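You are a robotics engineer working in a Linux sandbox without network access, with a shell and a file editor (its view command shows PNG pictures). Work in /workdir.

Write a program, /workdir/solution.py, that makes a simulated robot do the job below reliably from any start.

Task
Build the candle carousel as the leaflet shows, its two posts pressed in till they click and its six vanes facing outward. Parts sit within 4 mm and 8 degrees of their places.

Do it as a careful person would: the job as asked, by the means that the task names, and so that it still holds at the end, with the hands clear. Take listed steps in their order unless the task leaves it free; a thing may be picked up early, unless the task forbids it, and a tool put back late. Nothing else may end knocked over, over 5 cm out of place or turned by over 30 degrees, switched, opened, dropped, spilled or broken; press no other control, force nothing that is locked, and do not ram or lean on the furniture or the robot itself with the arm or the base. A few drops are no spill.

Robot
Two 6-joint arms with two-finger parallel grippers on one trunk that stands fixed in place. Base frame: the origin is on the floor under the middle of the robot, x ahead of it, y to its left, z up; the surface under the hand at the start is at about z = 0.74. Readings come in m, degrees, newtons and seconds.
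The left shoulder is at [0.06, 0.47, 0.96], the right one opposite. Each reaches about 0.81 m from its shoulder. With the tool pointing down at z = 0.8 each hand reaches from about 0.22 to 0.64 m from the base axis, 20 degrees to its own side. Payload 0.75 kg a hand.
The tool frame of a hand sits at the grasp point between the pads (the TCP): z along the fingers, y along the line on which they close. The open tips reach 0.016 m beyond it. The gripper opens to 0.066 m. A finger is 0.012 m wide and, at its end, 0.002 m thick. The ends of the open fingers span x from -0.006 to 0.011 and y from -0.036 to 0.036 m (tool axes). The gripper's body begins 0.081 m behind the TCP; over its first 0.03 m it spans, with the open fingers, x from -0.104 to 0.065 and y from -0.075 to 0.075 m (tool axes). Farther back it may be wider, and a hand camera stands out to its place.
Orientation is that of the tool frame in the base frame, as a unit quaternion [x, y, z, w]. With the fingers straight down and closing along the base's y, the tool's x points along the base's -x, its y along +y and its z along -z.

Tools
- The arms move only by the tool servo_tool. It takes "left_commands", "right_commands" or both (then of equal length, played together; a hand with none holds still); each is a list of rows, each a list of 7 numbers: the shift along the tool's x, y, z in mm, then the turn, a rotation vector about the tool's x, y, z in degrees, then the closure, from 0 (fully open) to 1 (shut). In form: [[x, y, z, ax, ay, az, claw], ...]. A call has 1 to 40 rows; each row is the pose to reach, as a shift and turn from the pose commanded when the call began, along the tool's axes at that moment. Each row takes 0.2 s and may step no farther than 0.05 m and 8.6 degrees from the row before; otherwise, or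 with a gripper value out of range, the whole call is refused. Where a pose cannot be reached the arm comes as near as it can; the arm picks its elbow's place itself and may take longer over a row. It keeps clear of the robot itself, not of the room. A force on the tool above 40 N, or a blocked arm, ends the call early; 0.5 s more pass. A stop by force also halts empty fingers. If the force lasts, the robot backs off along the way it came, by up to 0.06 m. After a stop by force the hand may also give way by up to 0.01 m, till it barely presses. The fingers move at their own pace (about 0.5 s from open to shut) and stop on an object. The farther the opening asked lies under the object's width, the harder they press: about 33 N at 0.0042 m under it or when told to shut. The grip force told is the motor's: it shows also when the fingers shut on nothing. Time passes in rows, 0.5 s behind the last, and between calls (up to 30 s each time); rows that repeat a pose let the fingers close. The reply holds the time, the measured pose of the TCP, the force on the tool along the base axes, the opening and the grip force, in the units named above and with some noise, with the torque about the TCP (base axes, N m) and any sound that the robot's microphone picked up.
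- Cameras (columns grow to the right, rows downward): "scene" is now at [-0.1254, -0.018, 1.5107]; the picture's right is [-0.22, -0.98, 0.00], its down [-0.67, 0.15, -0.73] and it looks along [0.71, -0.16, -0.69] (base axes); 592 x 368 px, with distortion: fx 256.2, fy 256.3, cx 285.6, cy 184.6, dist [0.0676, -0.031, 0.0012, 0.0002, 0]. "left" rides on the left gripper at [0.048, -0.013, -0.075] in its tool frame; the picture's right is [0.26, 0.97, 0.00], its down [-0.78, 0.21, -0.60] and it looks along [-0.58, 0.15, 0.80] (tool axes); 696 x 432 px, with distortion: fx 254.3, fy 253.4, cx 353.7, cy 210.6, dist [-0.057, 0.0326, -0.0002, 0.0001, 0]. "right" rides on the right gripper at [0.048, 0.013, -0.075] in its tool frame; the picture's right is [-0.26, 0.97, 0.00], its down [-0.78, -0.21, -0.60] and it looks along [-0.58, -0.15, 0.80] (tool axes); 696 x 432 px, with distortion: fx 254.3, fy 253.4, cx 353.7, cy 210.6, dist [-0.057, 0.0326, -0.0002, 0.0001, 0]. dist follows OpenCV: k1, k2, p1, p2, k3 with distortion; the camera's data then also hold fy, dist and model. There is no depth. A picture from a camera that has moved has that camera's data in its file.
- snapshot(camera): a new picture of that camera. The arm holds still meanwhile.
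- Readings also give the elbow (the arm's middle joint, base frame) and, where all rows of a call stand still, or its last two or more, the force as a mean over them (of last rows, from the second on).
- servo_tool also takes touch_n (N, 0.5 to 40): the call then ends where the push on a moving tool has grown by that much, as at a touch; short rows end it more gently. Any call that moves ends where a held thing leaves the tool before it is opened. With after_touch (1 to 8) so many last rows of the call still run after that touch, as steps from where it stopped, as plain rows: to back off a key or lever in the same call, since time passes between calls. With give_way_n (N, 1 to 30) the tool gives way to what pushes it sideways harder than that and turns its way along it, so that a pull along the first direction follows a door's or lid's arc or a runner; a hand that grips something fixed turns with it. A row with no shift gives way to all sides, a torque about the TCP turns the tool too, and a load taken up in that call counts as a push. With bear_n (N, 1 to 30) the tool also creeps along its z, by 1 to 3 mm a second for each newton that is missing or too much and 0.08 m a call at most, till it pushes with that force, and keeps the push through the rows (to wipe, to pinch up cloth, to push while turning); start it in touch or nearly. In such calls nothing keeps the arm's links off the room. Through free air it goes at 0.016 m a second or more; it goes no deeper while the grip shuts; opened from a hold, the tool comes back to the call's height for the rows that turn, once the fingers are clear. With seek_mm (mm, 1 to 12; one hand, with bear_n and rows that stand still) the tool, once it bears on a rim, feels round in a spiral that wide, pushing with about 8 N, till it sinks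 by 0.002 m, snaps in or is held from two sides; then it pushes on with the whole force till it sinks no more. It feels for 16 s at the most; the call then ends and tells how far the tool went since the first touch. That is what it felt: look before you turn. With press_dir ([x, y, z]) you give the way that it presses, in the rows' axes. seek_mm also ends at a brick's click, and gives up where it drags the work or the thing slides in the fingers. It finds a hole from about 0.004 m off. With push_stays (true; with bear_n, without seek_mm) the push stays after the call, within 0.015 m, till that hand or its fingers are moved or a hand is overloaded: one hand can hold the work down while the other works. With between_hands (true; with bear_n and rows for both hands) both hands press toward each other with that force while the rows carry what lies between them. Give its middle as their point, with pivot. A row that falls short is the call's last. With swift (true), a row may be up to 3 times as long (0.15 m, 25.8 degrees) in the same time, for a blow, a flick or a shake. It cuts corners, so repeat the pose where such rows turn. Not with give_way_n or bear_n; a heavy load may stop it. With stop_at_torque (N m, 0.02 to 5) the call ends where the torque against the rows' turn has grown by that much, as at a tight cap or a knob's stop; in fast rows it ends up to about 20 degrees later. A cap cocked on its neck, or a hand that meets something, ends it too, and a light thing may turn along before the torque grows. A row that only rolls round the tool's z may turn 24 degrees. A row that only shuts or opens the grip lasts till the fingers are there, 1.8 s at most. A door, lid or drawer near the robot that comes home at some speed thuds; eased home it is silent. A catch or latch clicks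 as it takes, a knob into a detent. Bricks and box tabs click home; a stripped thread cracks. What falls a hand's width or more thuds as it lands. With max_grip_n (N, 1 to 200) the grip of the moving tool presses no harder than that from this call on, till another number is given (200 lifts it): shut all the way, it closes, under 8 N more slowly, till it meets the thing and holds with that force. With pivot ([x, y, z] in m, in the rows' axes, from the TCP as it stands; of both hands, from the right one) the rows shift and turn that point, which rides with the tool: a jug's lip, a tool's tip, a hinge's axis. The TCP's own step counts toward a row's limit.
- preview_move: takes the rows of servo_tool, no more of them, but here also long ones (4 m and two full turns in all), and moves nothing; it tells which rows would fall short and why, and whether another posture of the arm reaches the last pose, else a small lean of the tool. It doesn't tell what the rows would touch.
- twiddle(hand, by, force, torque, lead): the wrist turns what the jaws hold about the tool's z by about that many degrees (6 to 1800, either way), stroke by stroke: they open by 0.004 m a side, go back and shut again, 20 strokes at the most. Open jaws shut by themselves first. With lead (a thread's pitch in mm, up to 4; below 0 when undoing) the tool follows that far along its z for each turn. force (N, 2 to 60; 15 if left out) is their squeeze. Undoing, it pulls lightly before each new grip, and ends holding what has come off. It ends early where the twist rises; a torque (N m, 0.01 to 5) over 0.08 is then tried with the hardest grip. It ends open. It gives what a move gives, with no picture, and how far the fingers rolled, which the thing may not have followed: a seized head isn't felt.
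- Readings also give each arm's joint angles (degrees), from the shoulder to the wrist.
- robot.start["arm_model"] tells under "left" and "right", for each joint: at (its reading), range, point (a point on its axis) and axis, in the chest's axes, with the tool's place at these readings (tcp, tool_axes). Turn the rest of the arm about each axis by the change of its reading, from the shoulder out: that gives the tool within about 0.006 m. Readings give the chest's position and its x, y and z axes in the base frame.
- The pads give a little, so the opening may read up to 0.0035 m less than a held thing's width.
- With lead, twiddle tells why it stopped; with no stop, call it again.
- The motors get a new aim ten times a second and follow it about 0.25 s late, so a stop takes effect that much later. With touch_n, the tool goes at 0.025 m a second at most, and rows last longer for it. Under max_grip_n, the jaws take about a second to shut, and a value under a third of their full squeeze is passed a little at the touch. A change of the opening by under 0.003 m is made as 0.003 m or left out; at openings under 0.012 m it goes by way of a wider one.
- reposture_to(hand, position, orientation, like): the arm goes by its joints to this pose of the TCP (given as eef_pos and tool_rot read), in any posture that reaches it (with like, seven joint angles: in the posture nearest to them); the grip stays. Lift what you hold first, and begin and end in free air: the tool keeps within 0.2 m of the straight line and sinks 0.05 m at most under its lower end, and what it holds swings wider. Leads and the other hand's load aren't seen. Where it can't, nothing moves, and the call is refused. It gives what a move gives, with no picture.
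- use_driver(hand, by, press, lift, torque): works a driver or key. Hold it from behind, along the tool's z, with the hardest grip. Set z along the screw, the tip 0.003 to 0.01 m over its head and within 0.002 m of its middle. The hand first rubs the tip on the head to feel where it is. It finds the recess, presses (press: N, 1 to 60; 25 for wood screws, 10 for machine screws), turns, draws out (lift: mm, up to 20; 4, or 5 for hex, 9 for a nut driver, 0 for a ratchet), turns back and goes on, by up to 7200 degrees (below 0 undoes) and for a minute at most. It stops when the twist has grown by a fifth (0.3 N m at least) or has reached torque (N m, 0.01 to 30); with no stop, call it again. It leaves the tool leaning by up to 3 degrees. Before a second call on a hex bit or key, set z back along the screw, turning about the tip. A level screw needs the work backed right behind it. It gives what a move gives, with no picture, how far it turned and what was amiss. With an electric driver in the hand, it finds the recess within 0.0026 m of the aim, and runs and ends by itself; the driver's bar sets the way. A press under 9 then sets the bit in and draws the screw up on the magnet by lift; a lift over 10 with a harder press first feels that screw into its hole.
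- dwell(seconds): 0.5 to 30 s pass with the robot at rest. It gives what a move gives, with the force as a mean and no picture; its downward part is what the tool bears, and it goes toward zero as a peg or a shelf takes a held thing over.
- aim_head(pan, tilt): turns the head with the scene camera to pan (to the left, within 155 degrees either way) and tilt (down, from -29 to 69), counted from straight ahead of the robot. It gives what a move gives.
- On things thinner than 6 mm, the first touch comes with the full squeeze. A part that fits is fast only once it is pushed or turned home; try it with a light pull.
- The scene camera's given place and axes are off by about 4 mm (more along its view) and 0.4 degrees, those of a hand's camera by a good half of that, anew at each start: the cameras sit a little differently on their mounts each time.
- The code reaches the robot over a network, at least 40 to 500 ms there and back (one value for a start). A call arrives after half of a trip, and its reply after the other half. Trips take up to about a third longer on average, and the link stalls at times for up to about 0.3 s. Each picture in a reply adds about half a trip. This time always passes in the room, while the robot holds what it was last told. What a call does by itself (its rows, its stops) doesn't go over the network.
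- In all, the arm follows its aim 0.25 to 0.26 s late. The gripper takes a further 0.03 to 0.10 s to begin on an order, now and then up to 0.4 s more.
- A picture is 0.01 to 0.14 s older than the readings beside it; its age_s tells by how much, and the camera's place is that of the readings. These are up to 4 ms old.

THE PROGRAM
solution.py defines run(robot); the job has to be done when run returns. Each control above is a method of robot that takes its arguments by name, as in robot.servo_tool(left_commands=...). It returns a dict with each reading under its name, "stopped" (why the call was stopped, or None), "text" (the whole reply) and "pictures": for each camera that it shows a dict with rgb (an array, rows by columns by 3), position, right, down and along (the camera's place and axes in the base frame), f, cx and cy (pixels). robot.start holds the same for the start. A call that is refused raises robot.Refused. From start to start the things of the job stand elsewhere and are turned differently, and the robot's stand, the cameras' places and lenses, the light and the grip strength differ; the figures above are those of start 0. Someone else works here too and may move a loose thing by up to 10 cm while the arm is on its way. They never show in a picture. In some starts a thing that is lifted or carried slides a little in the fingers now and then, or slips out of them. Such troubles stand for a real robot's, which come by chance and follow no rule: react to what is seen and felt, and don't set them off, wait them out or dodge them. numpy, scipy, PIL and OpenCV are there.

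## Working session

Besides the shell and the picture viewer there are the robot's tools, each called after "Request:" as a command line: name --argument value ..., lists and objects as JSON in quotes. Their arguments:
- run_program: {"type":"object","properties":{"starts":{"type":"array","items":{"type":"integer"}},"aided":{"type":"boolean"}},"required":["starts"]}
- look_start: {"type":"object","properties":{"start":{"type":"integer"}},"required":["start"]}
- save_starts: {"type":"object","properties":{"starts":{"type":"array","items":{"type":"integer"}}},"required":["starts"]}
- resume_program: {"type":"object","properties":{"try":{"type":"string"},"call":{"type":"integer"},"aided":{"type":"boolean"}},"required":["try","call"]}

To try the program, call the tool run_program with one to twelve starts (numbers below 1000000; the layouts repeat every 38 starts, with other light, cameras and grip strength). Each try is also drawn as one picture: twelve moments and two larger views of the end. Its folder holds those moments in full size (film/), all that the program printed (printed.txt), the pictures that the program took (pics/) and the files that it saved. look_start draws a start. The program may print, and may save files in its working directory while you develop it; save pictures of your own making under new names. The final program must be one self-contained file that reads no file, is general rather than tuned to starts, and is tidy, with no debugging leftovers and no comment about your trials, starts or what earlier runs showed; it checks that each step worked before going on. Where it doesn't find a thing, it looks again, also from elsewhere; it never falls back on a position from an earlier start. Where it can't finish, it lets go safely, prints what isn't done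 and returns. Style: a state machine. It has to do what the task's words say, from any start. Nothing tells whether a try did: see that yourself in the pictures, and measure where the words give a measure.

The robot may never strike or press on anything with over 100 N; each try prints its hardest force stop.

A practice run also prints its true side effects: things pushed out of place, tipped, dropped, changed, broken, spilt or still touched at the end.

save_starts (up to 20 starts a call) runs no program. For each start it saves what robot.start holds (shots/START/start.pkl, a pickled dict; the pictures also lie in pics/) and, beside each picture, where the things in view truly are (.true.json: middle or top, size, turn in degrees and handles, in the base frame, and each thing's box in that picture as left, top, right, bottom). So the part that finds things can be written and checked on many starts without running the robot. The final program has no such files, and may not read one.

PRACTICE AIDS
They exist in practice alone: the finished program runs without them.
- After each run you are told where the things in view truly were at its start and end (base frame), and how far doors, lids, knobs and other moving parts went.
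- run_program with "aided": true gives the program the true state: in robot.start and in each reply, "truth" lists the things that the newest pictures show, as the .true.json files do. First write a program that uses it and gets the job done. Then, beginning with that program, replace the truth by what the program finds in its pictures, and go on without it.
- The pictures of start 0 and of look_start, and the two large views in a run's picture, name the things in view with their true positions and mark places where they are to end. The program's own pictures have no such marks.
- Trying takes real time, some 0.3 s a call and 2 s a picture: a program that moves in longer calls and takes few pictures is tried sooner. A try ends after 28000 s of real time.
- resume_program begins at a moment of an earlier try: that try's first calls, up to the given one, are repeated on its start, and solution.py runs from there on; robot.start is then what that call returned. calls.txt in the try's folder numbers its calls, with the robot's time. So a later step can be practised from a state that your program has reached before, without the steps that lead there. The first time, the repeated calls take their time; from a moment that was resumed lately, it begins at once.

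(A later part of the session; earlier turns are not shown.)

```bash
cd /workdir; wc -l src/*.py; cat dev/cfg.py; cat src/f_plan.py
```

```text
    95 src/a_geom.py
   152 src/b_shape.py
   170 src/c_models.py
   219 src/d_view.py
   181 src/dd_find.py
   250 src/e_arm.py
   199 src/f_plan.py
   303 src/g_shop.py
   438 src/h_hands.py
   488 src/i_job.py
  2495 total
FROM = ('029_start40', 1703)
STOP = lambda shop: shop.setbacks > 7
def PREP(shop):
    shop.state, shop.setbacks = 'inspect', 0; shop.turnings.clear(); TESTS = [('hub', 25), ('rotor', -28), ('hub', -12)]
    _w = Builder.wind_up
    def wind_up(s):
        if not TESTS: return _w(s)
        k, a = TESTS.pop(0); s.turnings.clear(); note('TEST', k, a, s.nudge(s.built(k)[0], a * DEG)); return 'inspect'
    Builder.wind_up = wind_up
# ----------------------------------------------------------------------------- grasps and room to move

BACK_OFF = 0.04
PLAY = 0.011  # how much wider than a thing the fingers open
SWAY = 0.025  # how far a slender thing may lean in its hole
TURNS = pose(turn(Z, np.arange(24) * 15 * DEG))
SYMMETRY = dict(tealight=TURNS, post=TURNS, rotor=TURNS, tree=TURNS, hub=TURNS, bridge=TURNS[::12], vane=TURNS[:1])
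Grasp = collections.namedtuple("Grasp", "T width cost firm")


def pinches(point, width, tilts, depths, R=np.eye(3), cost=0.0, firm=True, sides=(0,)):
    """Tool poses that close along R's y on a point, leaning from R's -z, with the tips `depths` mm past it."""
    for tilt, depth, side in itertools.product(tilts, depths, sides):
        axes = R @ turn(Y, tilt * DEG) @ turn(Z, side * DEG) @ DOWN
        T = pose(axes, np.array(point) * MM - axes @ (TIP - Z * depth * MM))
        yield Grasp(T, width * MM, cost + 0.15 * (max(depths) - depth) + 0.3 * abs(tilt) / 90, firm)


def grasps_of(kind):
    slight, steep, any_way = np.arange(-50, 51, 10), np.arange(-60, 61, 15), np.arange(-180, 180, 20)
    across, both = turn(Z, 90 * DEG), (0, 180)
    if kind == "tealight":
        found = [*pinches((0, 0, 10), 38, np.arange(-55, 56, 5), (1, 3)),
                 *pinches((0, 0, 6), 38, 180 + slight, (2,), firm=False)]
    elif kind == "post":
        found = [g for z in (35, 60, 85, 105) for g in pinches((0, 0, z), 16, any_way, (6,))]
    elif kind == "rotor":
        found = [g for z in (50, 85) for g in pinches((0, 0, z), 14, any_way, (6,))]
    elif kind == "tree":
        found = [g for z, width, cost in ((13, 22.5, 0.2), (25, 18, 0), (37, 13, 0.2))
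                 for g in pinches((0, 0, z), width, np.arange(-170, 180, 10), (5,), cost=cost)]
    elif kind == "bridge":
        found = [g for y in (-50, -25, 0, 25, 50)
                 for g in pinches((0, y, 4.4), 24, steep, (2,), across, abs(y) / 50, sides=both)]
    elif kind == "hub":
        found = [*pinches((0, 0, 24), 19.2, np.arange(-70, 71, 10), (5,)),
                 *pinches((34, 0, 7.6), 15.2, (60, 90, 120), (4,), turn(X, 90 * DEG), 1.0, False, both)]
    else:
        found = [*pinches((0, 0, 28), 11.7, slight, (5,), sides=both),
                 *pinches((0, 0, 24), 11.7, any_way[np.abs(any_way) > 50], (4,), cost=0.5, firm=False, sides=both)]
        for tilt, y, z in ((-80, 1.5, 35), (-70, 0.7, 33.7), (-60, 0, 32.3), (-50, -1, 30.7), (-40, -2, 29.4), (-30, 1, 30),
                           (-20, 0, 30), (-10, -2.5, 29.5), (0, -4.5, 29.5), (15, -5.7, 30), (35, -5.7, 31.5)):
            found += pinches((0, y, z), 11.7, (tilt,), (0,), across, 0.4 + abs(tilt + 30) / 60, sides=both)
        for R in (np.eye(3), across):
            found += pinches((0, 0, 7), 6.8, any_way[np.abs(any_way) > 70], (3,), R, 0.5, False, both)
        for x in (32, 50):
            found += pinches((x, 0, BLADE_HEIGHT), 2, any_way, (3,), BLADE @ turn(X, 90 * DEG), 0.5, False, both)
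    found = Grasp(*map(np.array, zip(*found)))
    fits = hand_room(found.T, found.width + PLAY, [Body(SHAPES[kind], np.eye(4))], 2 * MM) > 0.5 * MM
    return Grasp(*(values[fits] for values in found))


def clearance(shape, T, obstacles, far):
    """For each pose of a shape, how far it stays from the obstacles, up to `far`.

    A slender thing could pass between the skin points of the robot's coarse shapes, so its spine is tried as well.
    """
    least = np.full(len(T), far)
    for body in obstacles:
        local = inv(body.T) @ T
        near = np.flatnonzero(body.shape.distance(apply(local, shape.middle), shape.radius + far) < shape.radius + far)
        for some in np.array_split(near, 1 + len(near) // 100) if len(near) else ():
            distance = body.shape.distance(apply(local[some], shape.skin).reshape(-1, 3), far)
            least[some] = np.minimum(least[some], distance.reshape(len(some), -1).min(1))
            if shape.step > 5 and len(body.shape.spine):
                radius, height = body.shape.spine.T
                distance = shape.distance(apply(inv(local[some]), np.outer(height, Z)).reshape(-1, 3), far + 0.015)
                least[some] = np.minimum(least[some], (distance.reshape(len(some), -1) - radius - SWAY * height).min(1))
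    return least


def hand_room(T, opening, obstacles, far):
    apart = np.multiply.outer(opening * np.ones(len(T)) / 2, Y)
    room = clearance(PALM, T, obstacles, far + 5 * MM) - 5 * MM
    for shape, side in zip(FINGERS, (1, -1)):
        on = room > 0
        room[on] = np.minimum(room[on], clearance(shape, T[on] @ pose(p=side * apart[on]), obstacles, far))
    return room


GRASPS = {kind: grasps_of(kind) for kind in COUNTS}
PUSHED = dict(tree=((0, 0, 27), 19), vane=((50, 0, 19), 31))  # where a part is pushed, and from how many mm away
PUSHING = euler("ZYZ", *np.array(list(itertools.product(
    range(-60, 61, 15), (-15, -35, -60, -64, -68, -72), range(0, 360, 15)))).T * DEG) @ DOWN


def arm_room(arm, q, opening, obstacles, far, load=None):
    """How far the arm, and a part that it holds, stay from the obstacles and from its own shoulder at each posture."""
    upper, fore, tool = arm.links(q)
    wrist, tip = apply(tool, -Z * HAND) - upper[:, :3, 3], (tool - upper)[:, :3, 3]
    room = np.min([hand_room(tool, opening, obstacles, far), norm(wrist[:, :2]) - 0.08, norm(tip) - 0.2], 0)
    for shape, T in [(FOREARM, fore), (UPPER_ARM, upper)] + ([(load.shape, tool @ load.grasp)] if load else []):
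        on = room > 0
        room[on] = np.minimum(room[on], clearance(shape, T[on], obstacles, far))
    return room


def strain(q):
    """How awkward postures are: stretched, with the wrist straight or twisted, or near a joint's end."""
    q = q / DEG
    cost = (np.maximum(56 - q[..., 2], 0) / 11) ** 2 + (np.maximum(32 - q[..., 4], 0) / 12) ** 2
    cost += (q[..., 3] / 90) ** 2 + (q[..., 5] / 200) ** 2 + (np.maximum(np.abs(q[..., 5]) - 145, 0) / 15) ** 2
    return np.nan_to_num(cost + (np.maximum(q[..., 4] - 105, 0) / 10) ** 2, nan=np.inf)


def backed(T, by=BACK_OFF):
    return T @ pose(p=-Z * by)


def reaching(arm, places, grasps, rise, obstacles, care=1):
    """The cost of each grasp (rows) on a part at each place (columns); `care` weighs awkward postures.

    The hand has to get there open, straight along its fingers, and to move the part by `rise`.
    """
    T = places[None] @ grasps.T[:, None]
    q = arm.solve(np.stack([T, backed(T, BACK_OFF / 2), backed(T), shifted(T, rise)], 2))
    cost = care * (strain(q).max(2) + 0.5 * strain(q[:, :, 0]))
    for mishap in arm.mishaps:
        cost += 2.5 * np.exp(-np.sum(((T - mishap) / [0.5, 0.5, 0.5, 0.02]) ** 2, (2, 3)))
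    cost[~(np.abs(q - q[:, :, :1]).max((2, 3)) < 50 * DEG)] = np.inf
    opening = np.broadcast_to(grasps.width[:, None] + PLAY, cost.shape)
    for stage, least in enumerate((0.6 * MM, 2 * MM, 5 * MM, 2 * MM)):
        on = np.isfinite(cost)
        room = arm_room(arm, q[:, :, stage][on], opening[on], obstacles, least + 4 * MM)
        cost[on] += np.where(room > least, ((least + 4 * MM - room) / (4 * MM)) ** 2, np.inf)
    return cost


@functools.cache
def pairings(kind):
    """The cost of one hand with each grasp meeting the other with each grasp, at each of the part's like turns."""
    grasps, spins = GRASPS[kind], SYMMETRY[kind][::3] if len(SYMMETRY[kind]) > 2 else SYMMETRY[kind]
    cost = np.full((len(grasps.T), len(grasps.T), len(spins)), np.inf)
    if kind != "tealight":
        for i, (T, width) in enumerate(zip(grasps.T, grasps.width)):
            cost[i] = meeting(T, width, spins[None] @ grasps.T[:, None], grasps.width[:, None])
    return cost, spins


def meeting(T, width, others, widths):
    """The cost of a hand at T meeting a second one at each of the other poses, on the same part."""
    apart = angle(others[..., :3, 2], T[:3, 2]) / DEG
    cost = np.where(apart > 65, (np.maximum(110 - apart, 0) / 45) ** 2, np.inf)
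    openings = np.broadcast_to(widths + PLAY, cost.shape)
    for first, second in ((T, others), (T, backed(others, 0.02)), (backed(T, 0.02), others)):
        on = np.isfinite(cost)
        room = hand_room(second[on], openings[on], hand_bodies(first, width + PLAY), 12 * MM)
        cost[on] += np.where(room > 4 * MM, ((12 * MM - room) / (8 * MM)) ** 2, np.inf)
    return cost


def route(arm, goal, obstacles, margin, chance):
    """Joint postures that lead the arm clear of the obstacles to a goal, or None."""
    levers = np.array([0.6, 0.6, 0.45, 0.2, 0.2, 0.12])
    ends = np.array([arm.q, goal])
    at_ends, places = arm_room(arm, ends, arm.opening, obstacles, margin, arm.held), arm.tool(ends)[:, :3, 3]

    def clear(a, b):
        q = np.linspace(a, b, 2 + int(np.abs(b - a) @ levers / 0.014))[1:]
        from_ends = norm(arm.tool(q)[:, None, :3, 3] - places)
        needed = np.minimum((np.minimum(at_ends, 0.8 * at_ends) - 1 * MM + margin * from_ends / 0.15).min(1), 0.9 * margin)
        return all(np.all(arm_room(arm, q[k::4], arm.opening, obstacles, margin, arm.held) > needed[k::4])
                   for k in range(min(4, len(q))))

    def shortened(path):
        if len(path) < 3:
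            return path[1:]
        k = next(k for k in range(len(path) - 1, 0, -1) if k == 1 or clear(path[0], path[k]))
        return [path[k]] + shortened(path[k:])

    if clear(*ends):
        return [goal]
    trees = [[[q]] for q in ends]  # the ways that lead out from either end
    for attempt in range(300):
        own, other = trees[attempt % 2], trees[1 - attempt % 2]
        way = own[chance.integers(len(own))]
        if chance.random() < 0.5:
            T = backed(arm.tool(way[-1]), chance.uniform(0, 0.06))
            q = arm.solve(shifted(T, chance.normal(size=3) * 0.015 + Z * chance.uniform(0, 0.08)))
        else:
            lift = chance.uniform(0, 30) * np.array([0, -1, 0.4, 0, 0.3, 0])
            q = np.clip(way[-1] + (lift + chance.normal(size=6) * min(attempt / 4, 15)) * DEG, *LIMITS)
        if np.isfinite(q).all() and clear(way[-1], q):
            own.append(way + [q])
            for meet in (other[0], other[-1], max(other, key=lambda way: arm.tool(way[-1])[2, 3]))[:len(other)]:
                if clear(q, meet[-1]):
                    path = own[-1] + meet[::-1]
                    return shortened(path[::-1] if attempt % 2 else path)
    return None


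def facing(point, distances, elevations, rolls=(0, 45, -45, 90, -90, 180)):
    """Tool poses from which the hand's camera sees a point beyond the fingertips."""
    ways = itertools.product(np.arange(0, 360, 20), elevations, rolls, distances)
    azimuth, elevation, roll, distance = np.array(list(ways), float).T
    R = euler("ZYZ", azimuth * DEG, (elevation - 90) * DEG, roll * DEG) @ DOWN
    return pose(R, point - (R @ np.c_[0.02 + 0 * distance, 0 * distance, distance][..., None])[..., 0])
```

```bash
cd /workdir; cat src/e_arm.py
```

```text
# ----------------------------------------------------------------------------- arms

SHOULDERS = {"left": np.array([0.06, 0.47, 0.96]), "right": np.array([0.06, -0.47, 0.96])}
UPPER, BEND, FORE, HAND = np.hypot(0.3, 0.05955), np.arctan2(0.05955, 0.3), 0.3, 0.1997
LIMITS = np.array([[-120, -95, 20, -160, 10, -168], [120, 69, 140, 160, 120, 168]]) * DEG
FULL_OPENING = 0.066
TIP = np.array([2.0, 0, 16]) * MM                               # the middle of the fingertips in the tool frame
STIFFNESS = np.array([140, 280, 400, 85, 130, 85])              # N m a radian
MASSES = (0.8, (0, 0, 0.18)), (0.75, (0, 0, 0.15)), (0.85, (-0.008, 0, -0.115))
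SAG = np.array([0, 0.17, 0.1, 0.6, 0.45, 0.6]) * DEG            # for each N m of weight
FRICTION = np.array([0.13, 0.55, 0.38, 0.18, 0.22, 0.18]) * DEG
LOADED_FRICTION = np.array([0, 0.075, 0, 0, 0, 0]) * DEG
CALIBRATION = np.array([7 * MM] * 3 + [0.6 * DEG] * 3 + [3 * DEG] * 6 + [2 * MM] * 3 + [0.25 * DEG] * 3)
STEADINESS = np.diag([0.3 * MM] * 3 + [0.06 * DEG] * 3) ** 2


def links(q):
    """The poses of upper arm, forearm and tool, seen from the shoulder."""
    q = np.moveaxis(q, -1, 0)
    upper, fore = euler("ZY", q[0], q[1] + BEND), euler("ZY", q[0], q[1] + q[2])
    hand = fore @ euler("ZYZ", *q[3:])
    elbow = upper[..., 2] * UPPER
    return pose(upper), pose(fore, elbow), pose(hand, elbow + fore[..., 2] * FORE + hand[..., 2] * HAND)


def joints_for(T):
    """The joint angles that give a tool pose seen from the shoulder; NaN where it is out of reach."""
    x, y, z = np.moveaxis(T[..., :3, 3] - T[..., :3, 2] * HAND, -1, 0)
    cos = (x * x + y * y + z * z - UPPER ** 2 - FORE ** 2) / (2 * UPPER * FORE)
    bend, swing = np.arccos(np.clip(cos, -1, 1)), np.arctan2(y, x)
    lean = np.arctan2(np.hypot(x, y), z) - np.arctan2(FORE * np.sin(bend), UPPER + FORE * np.cos(bend))
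    M = np.swapaxes(euler("ZY", swing, lean + bend), -1, -2) @ T[..., :3, :3]
    q = np.stack([swing, lean - BEND, bend + BEND, np.arctan2(M[..., 1, 2], M[..., 0, 2]),
                  np.arccos(np.clip(M[..., 2, 2], -1, 1)), np.arctan2(M[..., 2, 1], -M[..., 2, 0])], -1)
    return np.where((cos > 1)[..., None], np.nan, q)


def jacobian(q):
    return gap(links(q + 1e-6 * np.eye(6))[2], links(q)[2]).T / 1e-6


def lead(q, slack):
    """How far the joints' aims lie beyond their angles, against the arm's weight and their friction."""
    probes = np.asarray(q)[..., None, :] + np.vstack([np.zeros(6), 1e-6 * np.eye(6)])
    energy = 9.81 * sum(mass * apply(T, middle)[..., 2] for T, (mass, middle) in zip(links(probes), MASSES))
    burden = (energy[..., 1:] - energy[..., :1]) / 1e-6
    return SAG * burden + slack * (FRICTION + LOADED_FRICTION * np.abs(burden))


def hand_bodies(T, opening):
    fingers = [Body(shape, T @ pose(p=Y * side * opening / 2), halo=1 * MM) for shape, side in zip(FINGERS, (1, -1))]
    return fingers + [Body(PALM, T, halo=3 * MM)]


class Trouble(Exception):
    """A step went wrong in a way that a fresh look may mend."""


class Arm:
    """One arm: where it truly is, as its camera has taught, and how to move it against its friction."""

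    def __init__(self, robot, side):
        self.robot, self.side = robot, side
        self.shoulder = pose(p=SHOULDERS[side])
        self.stand = self.shoulder.copy()
        self.errors = np.zeros(18)  # of the stand, the joints' zeros and the camera's mount
        self.doubt = np.diag(CALIBRATION ** 2)
        self.sightings = []
        self.slack = np.zeros(6)    # from -1 to 1: which way each joint's friction is taken up
        self.rest = np.array([-15 * np.sign(SHOULDERS[side][1]), -25, 100, 0, 85, 0]) * DEG
        self.claw = 0.0
        self.clicks = 0
        self.held = None
        self.other = None
        self.venture = None         # the tool pose that the hand is working toward
        self.mishaps = []           # those that came to nothing in the step at hand
        self.read(robot.start)
        self.aim = self.q + lead(self.q, 0)
        self.mount = inv(self.reading) @ camera_pose(robot.start["pictures"][side])

    def read(self, reply):
        self.reply = reply
        self.reading = pose(Rotation.from_quat(reply[self.side + "_tool_rot"]).as_matrix(), reply[self.side + "_eef_pos"])
        self.q = joints_for(inv(self.shoulder) @ self.reading)
        self.opening = reply[self.side + "_grip_width"]

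    def servo(self, rows, **options):
        """Plays rows, and tells why they ended early if they did."""
        reply = self.robot.servo_tool(**{self.side + "_commands": rows}, **options)
        self.read(reply)
        self.other.read(reply)
        self.clicks += "snap" in reply["text"]
        if reply["stopped"] or "out of reach" in reply["text"]:
            self.slack, self.aim = np.zeros(6), self.q
            return reply["stopped"] or "out of reach"
        return None

    def links(self, q=None, errors=None):
        errors = self.errors if errors is None else errors
        stand = nudged(self.stand, errors[..., :6])
        return [stand @ T for T in links((self.q if q is None else q) + errors[..., 6:12])]

    def tool(self, q=None):
        return self.links(q)[2]

    def lens(self, errors=None):
        """The camera's pose in the tool frame."""
        return nudged(self.mount, (self.errors if errors is None else errors)[..., 12:])

    def solve(self, T):
        """Joint readings for tool poses in the world; NaN where the joints' ranges forbid them."""
        q = joints_for(inv(nudged(self.stand, self.errors[:6])) @ T) - self.errors[6:12]
        return np.where(np.all((q > LIMITS[0]) & (q < LIMITS[1]), -1, keepdims=True), q, np.nan)

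    def bodies(self):
        upper, fore, tool = self.links()
        return hand_bodies(tool, self.opening) + [Body(UPPER_ARM, upper, halo=5 * MM), Body(FOREARM, fore, halo=5 * MM)]

    def camera(self, q):
        """The camera's pose at joint readings q, and how it changes with each of the errors."""
        errors = self.errors + np.vstack([np.zeros(18), 1e-6 * np.eye(18)])
        T = self.links(np.asarray(q)[..., None, :], errors)[2] @ self.lens(errors)
        return T[..., 0, :, :], np.swapaxes(gap(T[..., 1:, :, :], T[..., :1, :, :]), -1, -2) / 1e-6

    def vagueness(self):
        """How far the tool may lie from where it is thought to be."""
        J = self.camera(self.q)[1][:3]
        return np.sqrt(np.linalg.eigvalsh(J @ self.doubt @ J.T)[-1])

    def learn(self, q, T, spread):
        """Fits the errors anew, with one more sighting of the camera's true pose."""
        self.sightings.append((q, T, np.linalg.inv(spread + STEADINESS)))
        q, T, weight = map(np.array, zip(*self.sightings))
        for _ in range(3):
            expected, J = self.camera(q)
            miss = gap(T, expected)
            trust = 1 / (1 + np.einsum("ni,nij,nj->n", miss, weight, miss) / 30 * (len(q) > 5))
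            JW = np.swapaxes(J, 1, 2) @ weight * trust[:, None, None]
            self.doubt = np.linalg.inv((JW @ J).sum(0) + np.diag(CALIBRATION ** -2))
            self.errors = self.errors + self.doubt @ (np.einsum("nij,nj->i", JW, miss) - self.errors / CALIBRATION ** 2)

    def send(self, goals):
        """Moves the joints' aims through the given ones, a row each where the rows' limits allow."""
        aims = [self.aim]
        for goal in goals:
            for n in itertools.count(1):
                steps = np.linspace(aims[-1], goal, n + 1)
                T = links(steps)[2]
                step = gap(T[1:], T[:-1])
                if norm(step[:, :3]).max() < 0.049 and norm(step[:, 3:]).max() < 8.4 * DEG:
                    break
            aims += list(steps[1:])
        T = links(np.array(aims))[2]
        for first in range(0, len(T) - 1, 40):
            rows = inv(T[first]) @ T[first + 1:first + 41]
            rows = np.c_[rows[:, :3, 3] / MM, turn_of(rows[:, :3, :3]) / DEG, np.full(len(rows), self.claw)]
            self.aim = aims[first + len(rows)]
            stop = self.servo(rows.tolist())
            if stop:
                raise Trouble(f"the {self.side} arm was stopped: {stop}")

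    def follow(self, path, speed=1.0):
        """Moves through joint readings, taking up each joint's friction the way it is to go."""
        path = np.vstack([self.q, path])
        fine = np.vstack([np.linspace(a, b, 8, endpoint=False) for a, b in zip(path, path[1:])] + [path[-1]])
        T = links(fine)[2]
        step = gap(T[1:], T[:-1])
        length = np.r_[0, np.cumsum(np.maximum(norm(step[:, :3]) / 0.044, norm(step[:, 3:]) / (7.6 * DEG)) + 1e-9)]
        pace = np.ones(int(np.ceil(length[-1] / speed)))
        pace = np.r_[0.5, pace, 0.5, 0.2] if len(pace) > 1 and speed > 0.2 else pace
        marks = np.r_[0, np.cumsum(pace)] / pace.sum() * length[-1]
        rows = np.stack([np.interp(marks, length, column) for column in fine.T], 1)
        slack = [self.slack]
        for change in np.diff(rows, axis=0):
            slack.append(slack[-1] + np.clip(np.abs(change) / (0.06 * DEG), 0, 1) * (np.sign(change) - slack[-1]))
        self.slack = slack[-1]
        self.send(rows + lead(rows, np.array([slack[1]] + slack[1:])))
        idle = lead(self.q, 0)
        moved = ((self.q - path[0]) * self.slack > 0.2 * DEG) & (np.abs(self.slack) > 0.7)
        felt = np.clip((self.aim - self.q - idle) / (lead(self.q, 1) - idle), -1, 1)
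        self.slack = np.where(moved, np.sign(self.slack), felt)
        self.aim = self.q + lead(self.q, self.slack)

    def postures(self, *poses):
        """The joint readings along straight lines through tool poses."""
        way, poses = [], (self.tool(), *poses)
        for start, end in zip(poses, poses[1:]):
            step = gap(end, start)
            n = 1 + int(max(norm(step[:3]) / 0.012, norm(step[3:]) / (3 * DEG)))
            way += list(nudged(start, np.outer(np.arange(1, n + 1) / n, step)))
        path = self.solve(np.array(way))
        if not np.abs(np.diff(np.vstack([self.q, path]), axis=0)).max() < 60 * DEG:
            raise Trouble(f"the {self.side} arm is at the end of its reach")
        return path

    def line(self, *poses, speed=0.25):
        self.follow(self.postures(*poses), speed)

    def peck(self, T, lift, learning):
        """Rises above a tool pose and comes down on it, each time with the joints' friction set alike.

        With `learning` the way is free, so where it ends beside the pose, the aims are taken to be off by that.
        """
        top, bottom = self.postures(shifted(T, lift))[-1], self.postures(T)[-1]
        slack = np.where(bottom > top, 1, -1)
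        run_up = top - slack * np.maximum(0.2 * DEG - np.abs(bottom - top) / 2, 0)
        way = np.linspace(top, bottom, 5)[[0, 0, 1, 2, 3, 4]]
        self.send([run_up + lead(top, -slack)] * 2 + list(way + lead(way, slack)))
        blocked = norm((self.tool() - T)[:3, 3]) > 11 * MM
        self.aim = self.aim + 0.65 * (learning and not blocked) * (self.q - bottom)
        self.relax()
        if blocked:
            raise Trouble(f"something is in the {self.side} hand's way")

    def sink(self, shift, force=np.zeros(3), twist=np.eye(4)):
        """Moves on slowly from where the tool is, with a push behind it."""
        start, end = self.q, self.postures(shifted(twist @ self.tool(), shift))[-1]
        slack = np.clip((end - start) / (0.02 * DEG * norm(shift) / MM), -1, 1)
        way = np.linspace(start, end, 2 + int(norm(shift) / (2.5 * MM)))
        self.send(way + lead(way, slack) + self.torques(force) / STIFFNESS)
        self.relax()

    def torques(self, force):
        """What the joints have to give for the fingertips to push with a force in the world."""
        force, q = self.stand[:3, :3].T @ force, self.q + self.errors[6:12]
        return jacobian(q).T @ np.r_[force, np.cross(links(q)[2][:3, :3] @ TIP, force)]

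    def bear(self, force):
        """Changes the aims, by what the motors tell of their effort, so that they push with a force."""
        felt = self.reply.get(self.side + "_mean force", self.reply[self.side + "_contact_force"])
        given = -jacobian(self.q).T @ np.r_[felt, self.reply[self.side + "_wrist_torque"]]
        aim = self.aim + 0.8 * (self.torques(force) - given) / STIFFNESS
        self.slack = np.zeros(6)
        self.send([(self.aim + aim) / 2] + [aim] * 4)

    def relax(self):
        """Gives up any push, so that the arm neither creeps nor springs; a joint that moves tells of a wrong aim."""
        self.slack = np.zeros(6)
        for _ in range(2):
            before, idle = self.q, self.q + lead(self.q, 0)
            if np.abs(idle - self.aim).max() > 0.12 * DEG:
                self.send(np.linspace(self.aim, idle, 3)[1:])
            moved = np.abs(self.q - before) > 0.35 * DEG
            self.aim = np.where(moved, self.q + lead(self.q, 0.7 * np.sign(self.q - before)), self.aim)
            if not moved.any():
                break

    def grip(self, opening, force=200):
        self.claw = float(np.clip(1 - opening / FULL_OPENING, 0, 1))
        self.servo([[0.0] * 6 + [self.claw]] * 2, max_grip_n=force)
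```

```bash
cd /workdir; cat src/g_shop.py
```

```text
# ----------------------------------------------------------------------------- the workshop

CLEAR = 0.6  # the merit from which a part counts as found beyond doubt


class Part(Body):
    def __init__(self, kind, T):
        super().__init__(SHAPES[kind], T)
        self.kind = kind
        self.grasp = None   # its pose in the frame of the tool that holds it
        self.width = None   # where it is held
        self.seat = None    # where it has been built in
        self.parent = None  # the part that it rides on, at the pose `local`
        self.local = None
        self.clicked = False
        self.failures = 0   # of threading it in with the present grasp, or of pressing it home


class Workshop:
    """The robot and what it knows of the bench."""

    def __init__(self, robot):
        self.robot = robot
        self.arms = [Arm(robot, side) for side in SHOULDERS]
        self.arms[0].other, self.arms[1].other = self.arms[::-1]
        self.kit, self.room = Body(KIT, np.eye(4)), Body(ROOM, np.eye(4))  # the kit holds the base till that may shift
        self.deck, self.base = Body(DECK, np.eye(4)), Part("base", np.eye(4))
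        self.parts = []
        self.lost = []     # parts that are to be looked for, as they were last seen
        self.chance = np.random.default_rng(0)
        self.setbacks = 0  # in the step at hand; they make the choices vary
        self.unknown = [Body(HAZE, np.eye(4))]

    def carry(self):
        for arm in self.arms:
            if arm.held:
                arm.held.T = arm.tool() @ arm.held.grasp
        for part in sorted((part for part in self.parts if part.parent), key=lambda part: part.seat.number):
            part.T = part.parent.T @ part.local

    def things(self, *without):
        self.carry()
        return [self.kit, self.room, self.deck] + [part for part in (self.base, *self.parts) if part not in without]

    def obstacles(self, arm, *without):
        return self.things(arm.held, *without) + self.unknown + arm.other.bodies()

    def screen(self, view, doubt=0.0):
        """Tells a view where the robot stands in it; `doubt` widens the other arm's share."""
        for arm in self.arms:
            for body in arm.bodies():
                own = view.arm is arm
                if not own or body.shape in FINGERS:
                    body.halo += 0 if own else doubt
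                    view.screens.append(body)
        view.screens.append(self.deck)

    def find_kit(self):
        """Finds the mat with the base in the head's picture and makes that the world frame."""
        view = View(self.robot.snapshot(camera="scene")["pictures"]["scene"], hold=holding(4, 0.4))
        eye, start = view.T, pose(p=(0.48, 0, MAT_HEIGHT))
        kit = Body(KIT, start)
        view.free &= ~view.covered([body for arm in self.arms for body in arm.bodies()], 6)
        x, y, spin = grid((0.15, 0.01), (0.3, 0.01), (18 * DEG, 3 * DEG)).T
        cameras = start @ inv(pose(turn(Z, spin), start[:3, 3] + np.c_[x, y, 0 * x])) @ eye
        found = eye @ inv(view.best_camera(kit, cameras, 3)) @ start
        kit = Body(KIT, found, holding((20, 20, 2), (0.1, 0.1, 5)))
        fit([view], [kit], reaches=(6, 4, 3, 2, 2, 2))
        if agreement([view], kit)[0] < 0.45:
            return False
        self.deck.T = inv(kit.T)
        for arm in self.arms:
            arm.stand = self.deck.T @ arm.shoulder
        return True

    def shoot(self, arm):
        """A picture of a hand's camera, placed by the kit in it, which also teaches the arm its errors."""
        picture = self.robot.snapshot(camera=arm.side)["pictures"][arm.side]
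        arm.q = joints_for(inv(arm.shoulder) @ camera_pose(picture) @ inv(arm.mount))
        expected, J = arm.camera(arm.q)
        spread = np.sqrt(np.diag(J @ arm.doubt @ J.T))
        lost = spread[3:].max() > 0.4 * DEG
        view = View(picture, expected, holding(3 + 2 * spread[:3] / MM, 0.6 + 2 * spread[3:] / DEG), arm)
        self.screen(view, 4 * arm.other.vagueness())
        if lost:
            fingers, view.screens = view.screens, []
            view.free &= ~view.covered(fingers, 10)
            for slack, span, step in ((4, min(3 * spread[3:].max() / DEG, 9), 1), (2, 1, 0.5)):
                swing = turn(grid((span, step), (span, step), (span, 2 * step)) * DEG)
                view.T = view.best_camera(self.kit, view.T @ pose(swing), slack)
        known = [part for part in self.things() if isinstance(part, Part)]
        fit([view], [self.kit], known, (12, 10, 8, 6, 4, 3, 2, 2) if lost else (4, 3, 2, 2))
        share, count = agreement([view], self.kit, known)
        view.hold = None
        if share > 0.6 and count > 100:
            arm.learn(arm.q, view.T, view.spread)
            expected = arm.camera(arm.q)[0]
            view.T = nudged(expected, STEADINESS @ np.linalg.solve(STEADINESS + view.spread, gap(view.T, expected)))
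        else:
            view.T = expected
        view.screens = []
        self.screen(view, 4 * arm.other.vagueness())
        return view

    def travel(self, arm, q):
        obstacles, margins = self.obstacles(arm), (0.015, 0.006) if np.isfinite(q).all() else ()
        path = next(filter(None, (route(arm, q, obstacles, margin, self.chance) for margin in margins)), None)
        if path is None:
            raise Trouble(f"the {arm.side} arm finds no way")
        arm.follow(path, 0.7 if arm.held else 1.0)
        if norm(arm.tool()[:3, 3] - arm.tool(q)[:3, 3]) > 0.025:
            raise Trouble(f"the {arm.side} arm fell short")

    def park(self, arm):
        if np.abs(arm.q - arm.rest).max() > 10 * DEG:
            self.travel(arm, arm.rest)

    def whim(self, cost):
        return cost + 0.4 * min(self.setbacks, 4) * self.chance.random(np.shape(cost))

    def in_sight(self, arm, q, points):
        """For each posture, which points would lie in the picture of the hand's camera, and not behind its fingers."""
        blank = View(self.robot.start["pictures"][arm.side], arm.lens())
        blank.free &= ~blank.covered(hand_bodies(np.eye(4), arm.opening)[:2], 15)
        uv, depth = blank.project(points, arm.tool(q) @ arm.lens())
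        return blank.at(blank.free, uv, False) & (depth > 0.05)

    def vantage(self, arm, marks, unlike, more=()):
        """The posture from which the arm's camera sees some points well and crosswise to another, or None."""
        point = marks.mean(0)
        T = facing(point, (0.05, 0.08, 0.12, 0.18, 0.25), (5, 20, 35, 50))
        q = arm.solve(T)
        q, eye = (values[np.isfinite(q).all(1)] for values in (q, apply(T, arm.lens()[:3, 3])))
        cost = 0.4 * strain(q) + 8 * norm(eye - point) + 0.1 * norm(q - arm.q)
        cost = self.whim(cost + 2 * (unit(eye - point) @ unit(unlike - point)) ** 2)
        few, obstacles = np.argsort(cost)[:1000], self.obstacles(arm) + list(more)
        few = few[arm_room(arm, q[few], arm.opening, obstacles, 0.03, arm.held) > 0.025][:150]
        best, least = None, np.inf
        for i, hidden in zip(few, ~self.in_sight(arm, q[few], marks) if len(few) else ()):
            if cost[i] + 6 * hidden.mean() < least:
                for body in obstacles:
                    if body is not arm.other.held:
                        hidden |= body.shape.hides(apply(inv(body.T), marks), apply(inv(body.T), eye[i]), body.halo)
                if cost[i] + 6 * hidden.mean() < least:
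                    best, least = q[i], cost[i] + 6 * hidden.mean()
        return best

    def tour(self, arm, spots, distances, count, views):
        """Adds up to `count` pictures that show the spots best from where the views so far do not."""
        points = self.chance.permutation(spots)[:30]
        T = np.vstack([facing(point, distances, (50, 70, 85))[k % 3::3] for k, point in enumerate(points)])
        q = arm.solve(T)
        q = q[strain(q) < 1.5]
        q = q[::1 + len(q) // 1200]
        margin = 0.025 + min(2 * arm.vagueness(), 0.035)
        q = q[arm_room(arm, q, arm.opening, self.obstacles(arm), margin + 0.01, arm.held) > margin]
        rays = apply(arm.tool(q), arm.lens()[:3, 3])[:, None] - spots
        gain = self.in_sight(arm, q, spots) / (1 + (norm(rays) / 0.4) ** 4)
        counted = 0
        for _ in range(count if len(q) else 0):
            for view in views[counted:]:
                ray = view.T[:3, 3] - spots
                shown = view.at(view.free, view.project(spots)[0], False) & view.shows(spots, self.parts)
                alike = np.maximum(np.sum(unit(rays) * unit(ray), -1), 0) ** 6
                gain = gain * (1 - shown / (1 + (norm(ray) / 0.5) ** 4) * (0.5 + 0.45 * alike))
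            counted = len(views)
            worth = gain.sum(1) / (1 + 0.3 * strain(q) + 0.1 * norm(q - arm.q))
            self.travel(arm, q[np.argmax(worth)])
            views.append(self.shoot(arm))
            gain[np.argmax(worth)] = 0

    def judge(self, kind, T, views, doubt):
        """Fits a part, guessed within `doubt` mm, to the pictures; gives it with its merit."""
        part, bodies = Part(kind, T), [body for body in self.things() if body is not self.room]
        seeing = [views[i] for i in witnesses(views, apply(T, part.shape.middle + Z * 0.012), self.parts, 6)]
        if not seeing:
            return 0, part
        if kind in PERIODS:
            self.find_spin(part, seeing)
        part.prior, part.hold = part.T, holding(doubt, 8, lever=part.T[:3, :3] @ part.shape.middle)
        fit(seeing, [part], bodies, (5, 4, 3, 2, 2))
        part.hold = None
        merit, count = verdict(part, seeing, bodies)
        support = clearance(part.shape, part.T[None], self.things(), 0.02)[0]
        return merit * count / (count + 6) - 0.03 * max(support / MM - 1.5, 0), part

    def has_room(self, part, threaded):
        """Whether a part that seems to be found is none of those known and, unless `threaded`, reaches into none."""
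        cores = apply(part.T, np.array(COLOURS[part.kind][1]) * MM)
        shared = (np.mean(other.shape.distance(apply(inv(other.T), cores), 0.01) < 1 * MM) for other in self.parts)
        return max(shared, default=0) < 0.5 and (threaded or clearance(part.shape, part.T[None], self.parts, MM) > -2.5 * MM)

    def missing(self, kind):
        return COUNTS[kind] - sum(part.kind == kind for part in self.parts)

    def search(self, kinds, views, spots, likely, least):
        """Finds missing parts at some likely poses or in the racks, and else near some spots; the clearest first."""
        found = []

        def admit(least):
            for merit, part, threaded in sorted(found, key=lambda find: -find[0]):
                if merit > least and self.missing(part.kind) and self.has_room(part, threaded):
                    note("    admit", part.kind, merit, part.T[:3, 3] / MM, part.T[:3, 2])
                    self.parts.append(part)

        for kind in filter(self.missing, kinds):
            racked = [pose(turn(Z, spin * DEG), np.array(at) * MM) for *at, spin in RACKED.get(kind, ())]
            found += [(*self.judge(kind, T, views, (3, 3, 0.5)), False) for T in racked]
            found += [(*self.judge(kind, T, views, 3), True) for T in likely(kind)]
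            admit(CLEAR)
        for kind in filter(self.missing, kinds):
            shelves = [self.kit, self.base, *(part for part in self.parts if part.seat)]
            guessed = [(score, T) for score, T in guesses(kind, views, spots, [self.kit, self.base, *self.parts], shelves)
                       if clearance(SHAPES[kind], T[None], self.parts, MM) > -5 * MM]
            found += [(*self.judge(kind, T, views, 4), False) for T in distinct(kind, guessed, 8 + 6 * self.missing(kind))]
            admit(CLEAR)
        admit(least)
        return not any(map(self.missing, kinds))

    def refit(self, parts, views, holds, reaches=(6, 4, 3, 2, 2)):
        """Fits known parts to new pictures, and gives the merit of each."""
        bodies = [self.kit, self.deck, self.base, *self.parts]
        for part, hold in zip(parts, holds):
            part.prior, part.hold = part.T.copy(), hold
        fit(views, parts, bodies, reaches, [rider for part in parts for rider in self.riders(part) if rider.kind not in PERIODS])
        for part in parts:
            part.hold = None
            if part.parent:
                part.local = inv(part.parent.T) @ part.T
            for arm in self.arms:
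                if arm.held is part:
                    part.grasp = inv(arm.tool()) @ part.T
        self.carry()
        return [verdict(part, views, bodies) for part in parts]

    def riders(self, parent):
        return [part for part in self.parts if part.parent is parent]

    def survey(self, views, watched=()):
        """Follows the base, which may have slid or been moved, and some built parts, which may have leaned or spun."""
        self.base.T = pose(turn(Z, yaw_of(self.base.T)), self.base.T[:3, 3] * [1, 1, 0])
        hold = holding((1.5, 1.5, 0.3), (0.1, 0.1, 1.2))
        merit, count = self.refit([self.base], views, [hold], (8, 6, 4, 3, 2, 2))[0]
        self.base_merit = round(merit, 2), int(count)
        if merit < 0.35 and count > 80:
            near, evidence = self.base.T, [Evidence(view, "base", [self.kit], 3) for view in views[:6]]
            T = shifted(near, grid((0.11, 0.004), (0.11, 0.004), (0, 1)))
            T = T[np.argmax(sum(each.score(T)[:, 0] for each in evidence))] @ pose(turn(Z, np.arange(-60, 61, 2) * DEG))
            self.base.T = T[np.argmax(sum(each.marks(T) for each in evidence))]
            better, count = self.refit([self.base], views, [hold / 4], (10, 8, 6, 4, 3, 2, 2))[0]
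            note("  base sought", merit, better, count, gap(self.base.T, near) / U)
            self.base.T = self.base.T if better > 0.6 and count > 80 else near
            self.carry()
        for part in watched:
            shift = (1.5, 1.5, 1) if part.kind == "hub" else (0.5, 0.5, 1)
            if part.kind in PERIODS:
                self.find_spin(part, views)
            spin = 4 if part.kind in PERIODS else 0.01
            self.refit([part], views, [holding(shift, (2.5, 2.5, spin), part.T[:3, :3])], (8, 6, 4, 3, 2, 2))

    def find_spin(self, parent, views):
        """Sees how the rotor or the hub is turned, by its holes and by what rides on it."""
        spins, riders, held = np.arange(-180, 180, 2), self.riders(parent), [arm.held for arm in self.arms if arm.held]
        T, score = parent.T @ pose(turn(Z, spins * DEG)), -0.002 * np.abs(spins)
        for view in views:
            score = score + Evidence(view, parent.kind, (), 2, held).marks(T) / len(views)
            evidence = Evidence(view, riders[0].kind, (), 3, held) if riders else None
            for rider in riders:
                score = score + evidence.score(T @ rider.local)[:, 0] / len(views)
        self.spin(parent, spins[np.argmax(score)] * DEG)

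    def spin(self, part, by):
        """Takes the rotor or the hub to be turned farther about its axis, with all that rides on it."""
        part.T = part.T @ pose(turn(Z, by))
        if part.parent:
            part.local = inv(part.parent.T) @ part.T
        self.carry()

    def feel(self, arm, views):
        """Finds how a held part lies in the fingers, between which it may have slid and swung."""
        self.carry()
        part, tool = arm.held, arm.tool()
        pinch = apply(tool, TIP - Z * 0.004)

        def settled(T):
            part.grasp = inv(tool) @ T
            hold = holding((1.5, 0.5, 1.5), (1.5, 4, 1.5), tool[:3, :3], pinch - T[:3, 3])
            return self.refit([part], views, [hold], (8, 6, 4, 3, 2, 2))[0][0], part.T

        start = part.T
        merit, T = settled(start)
        if merit < 0.6:
            x, z, swing = grid((0.015, 0.003), (0.015, 0.003), (60 * DEG, 4 * DEG)).T
            tip = pose(p=TIP - Z * 0.004)
            tries = tool @ tip @ pose(turn(Y, swing), np.c_[x, 0 * x, z]) @ inv(tool @ tip) @ start
            score = sum(Evidence(view, part.kind, (), 3).score(tries)[:, 0] for view in views)
            for k in np.argsort(-score)[:24:4]:
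                better, there = settled(tries[k])
                if better > merit + 0.08:
                    merit, T = better, there
        part.grasp = inv(tool) @ T
        self.carry()
        return merit
```

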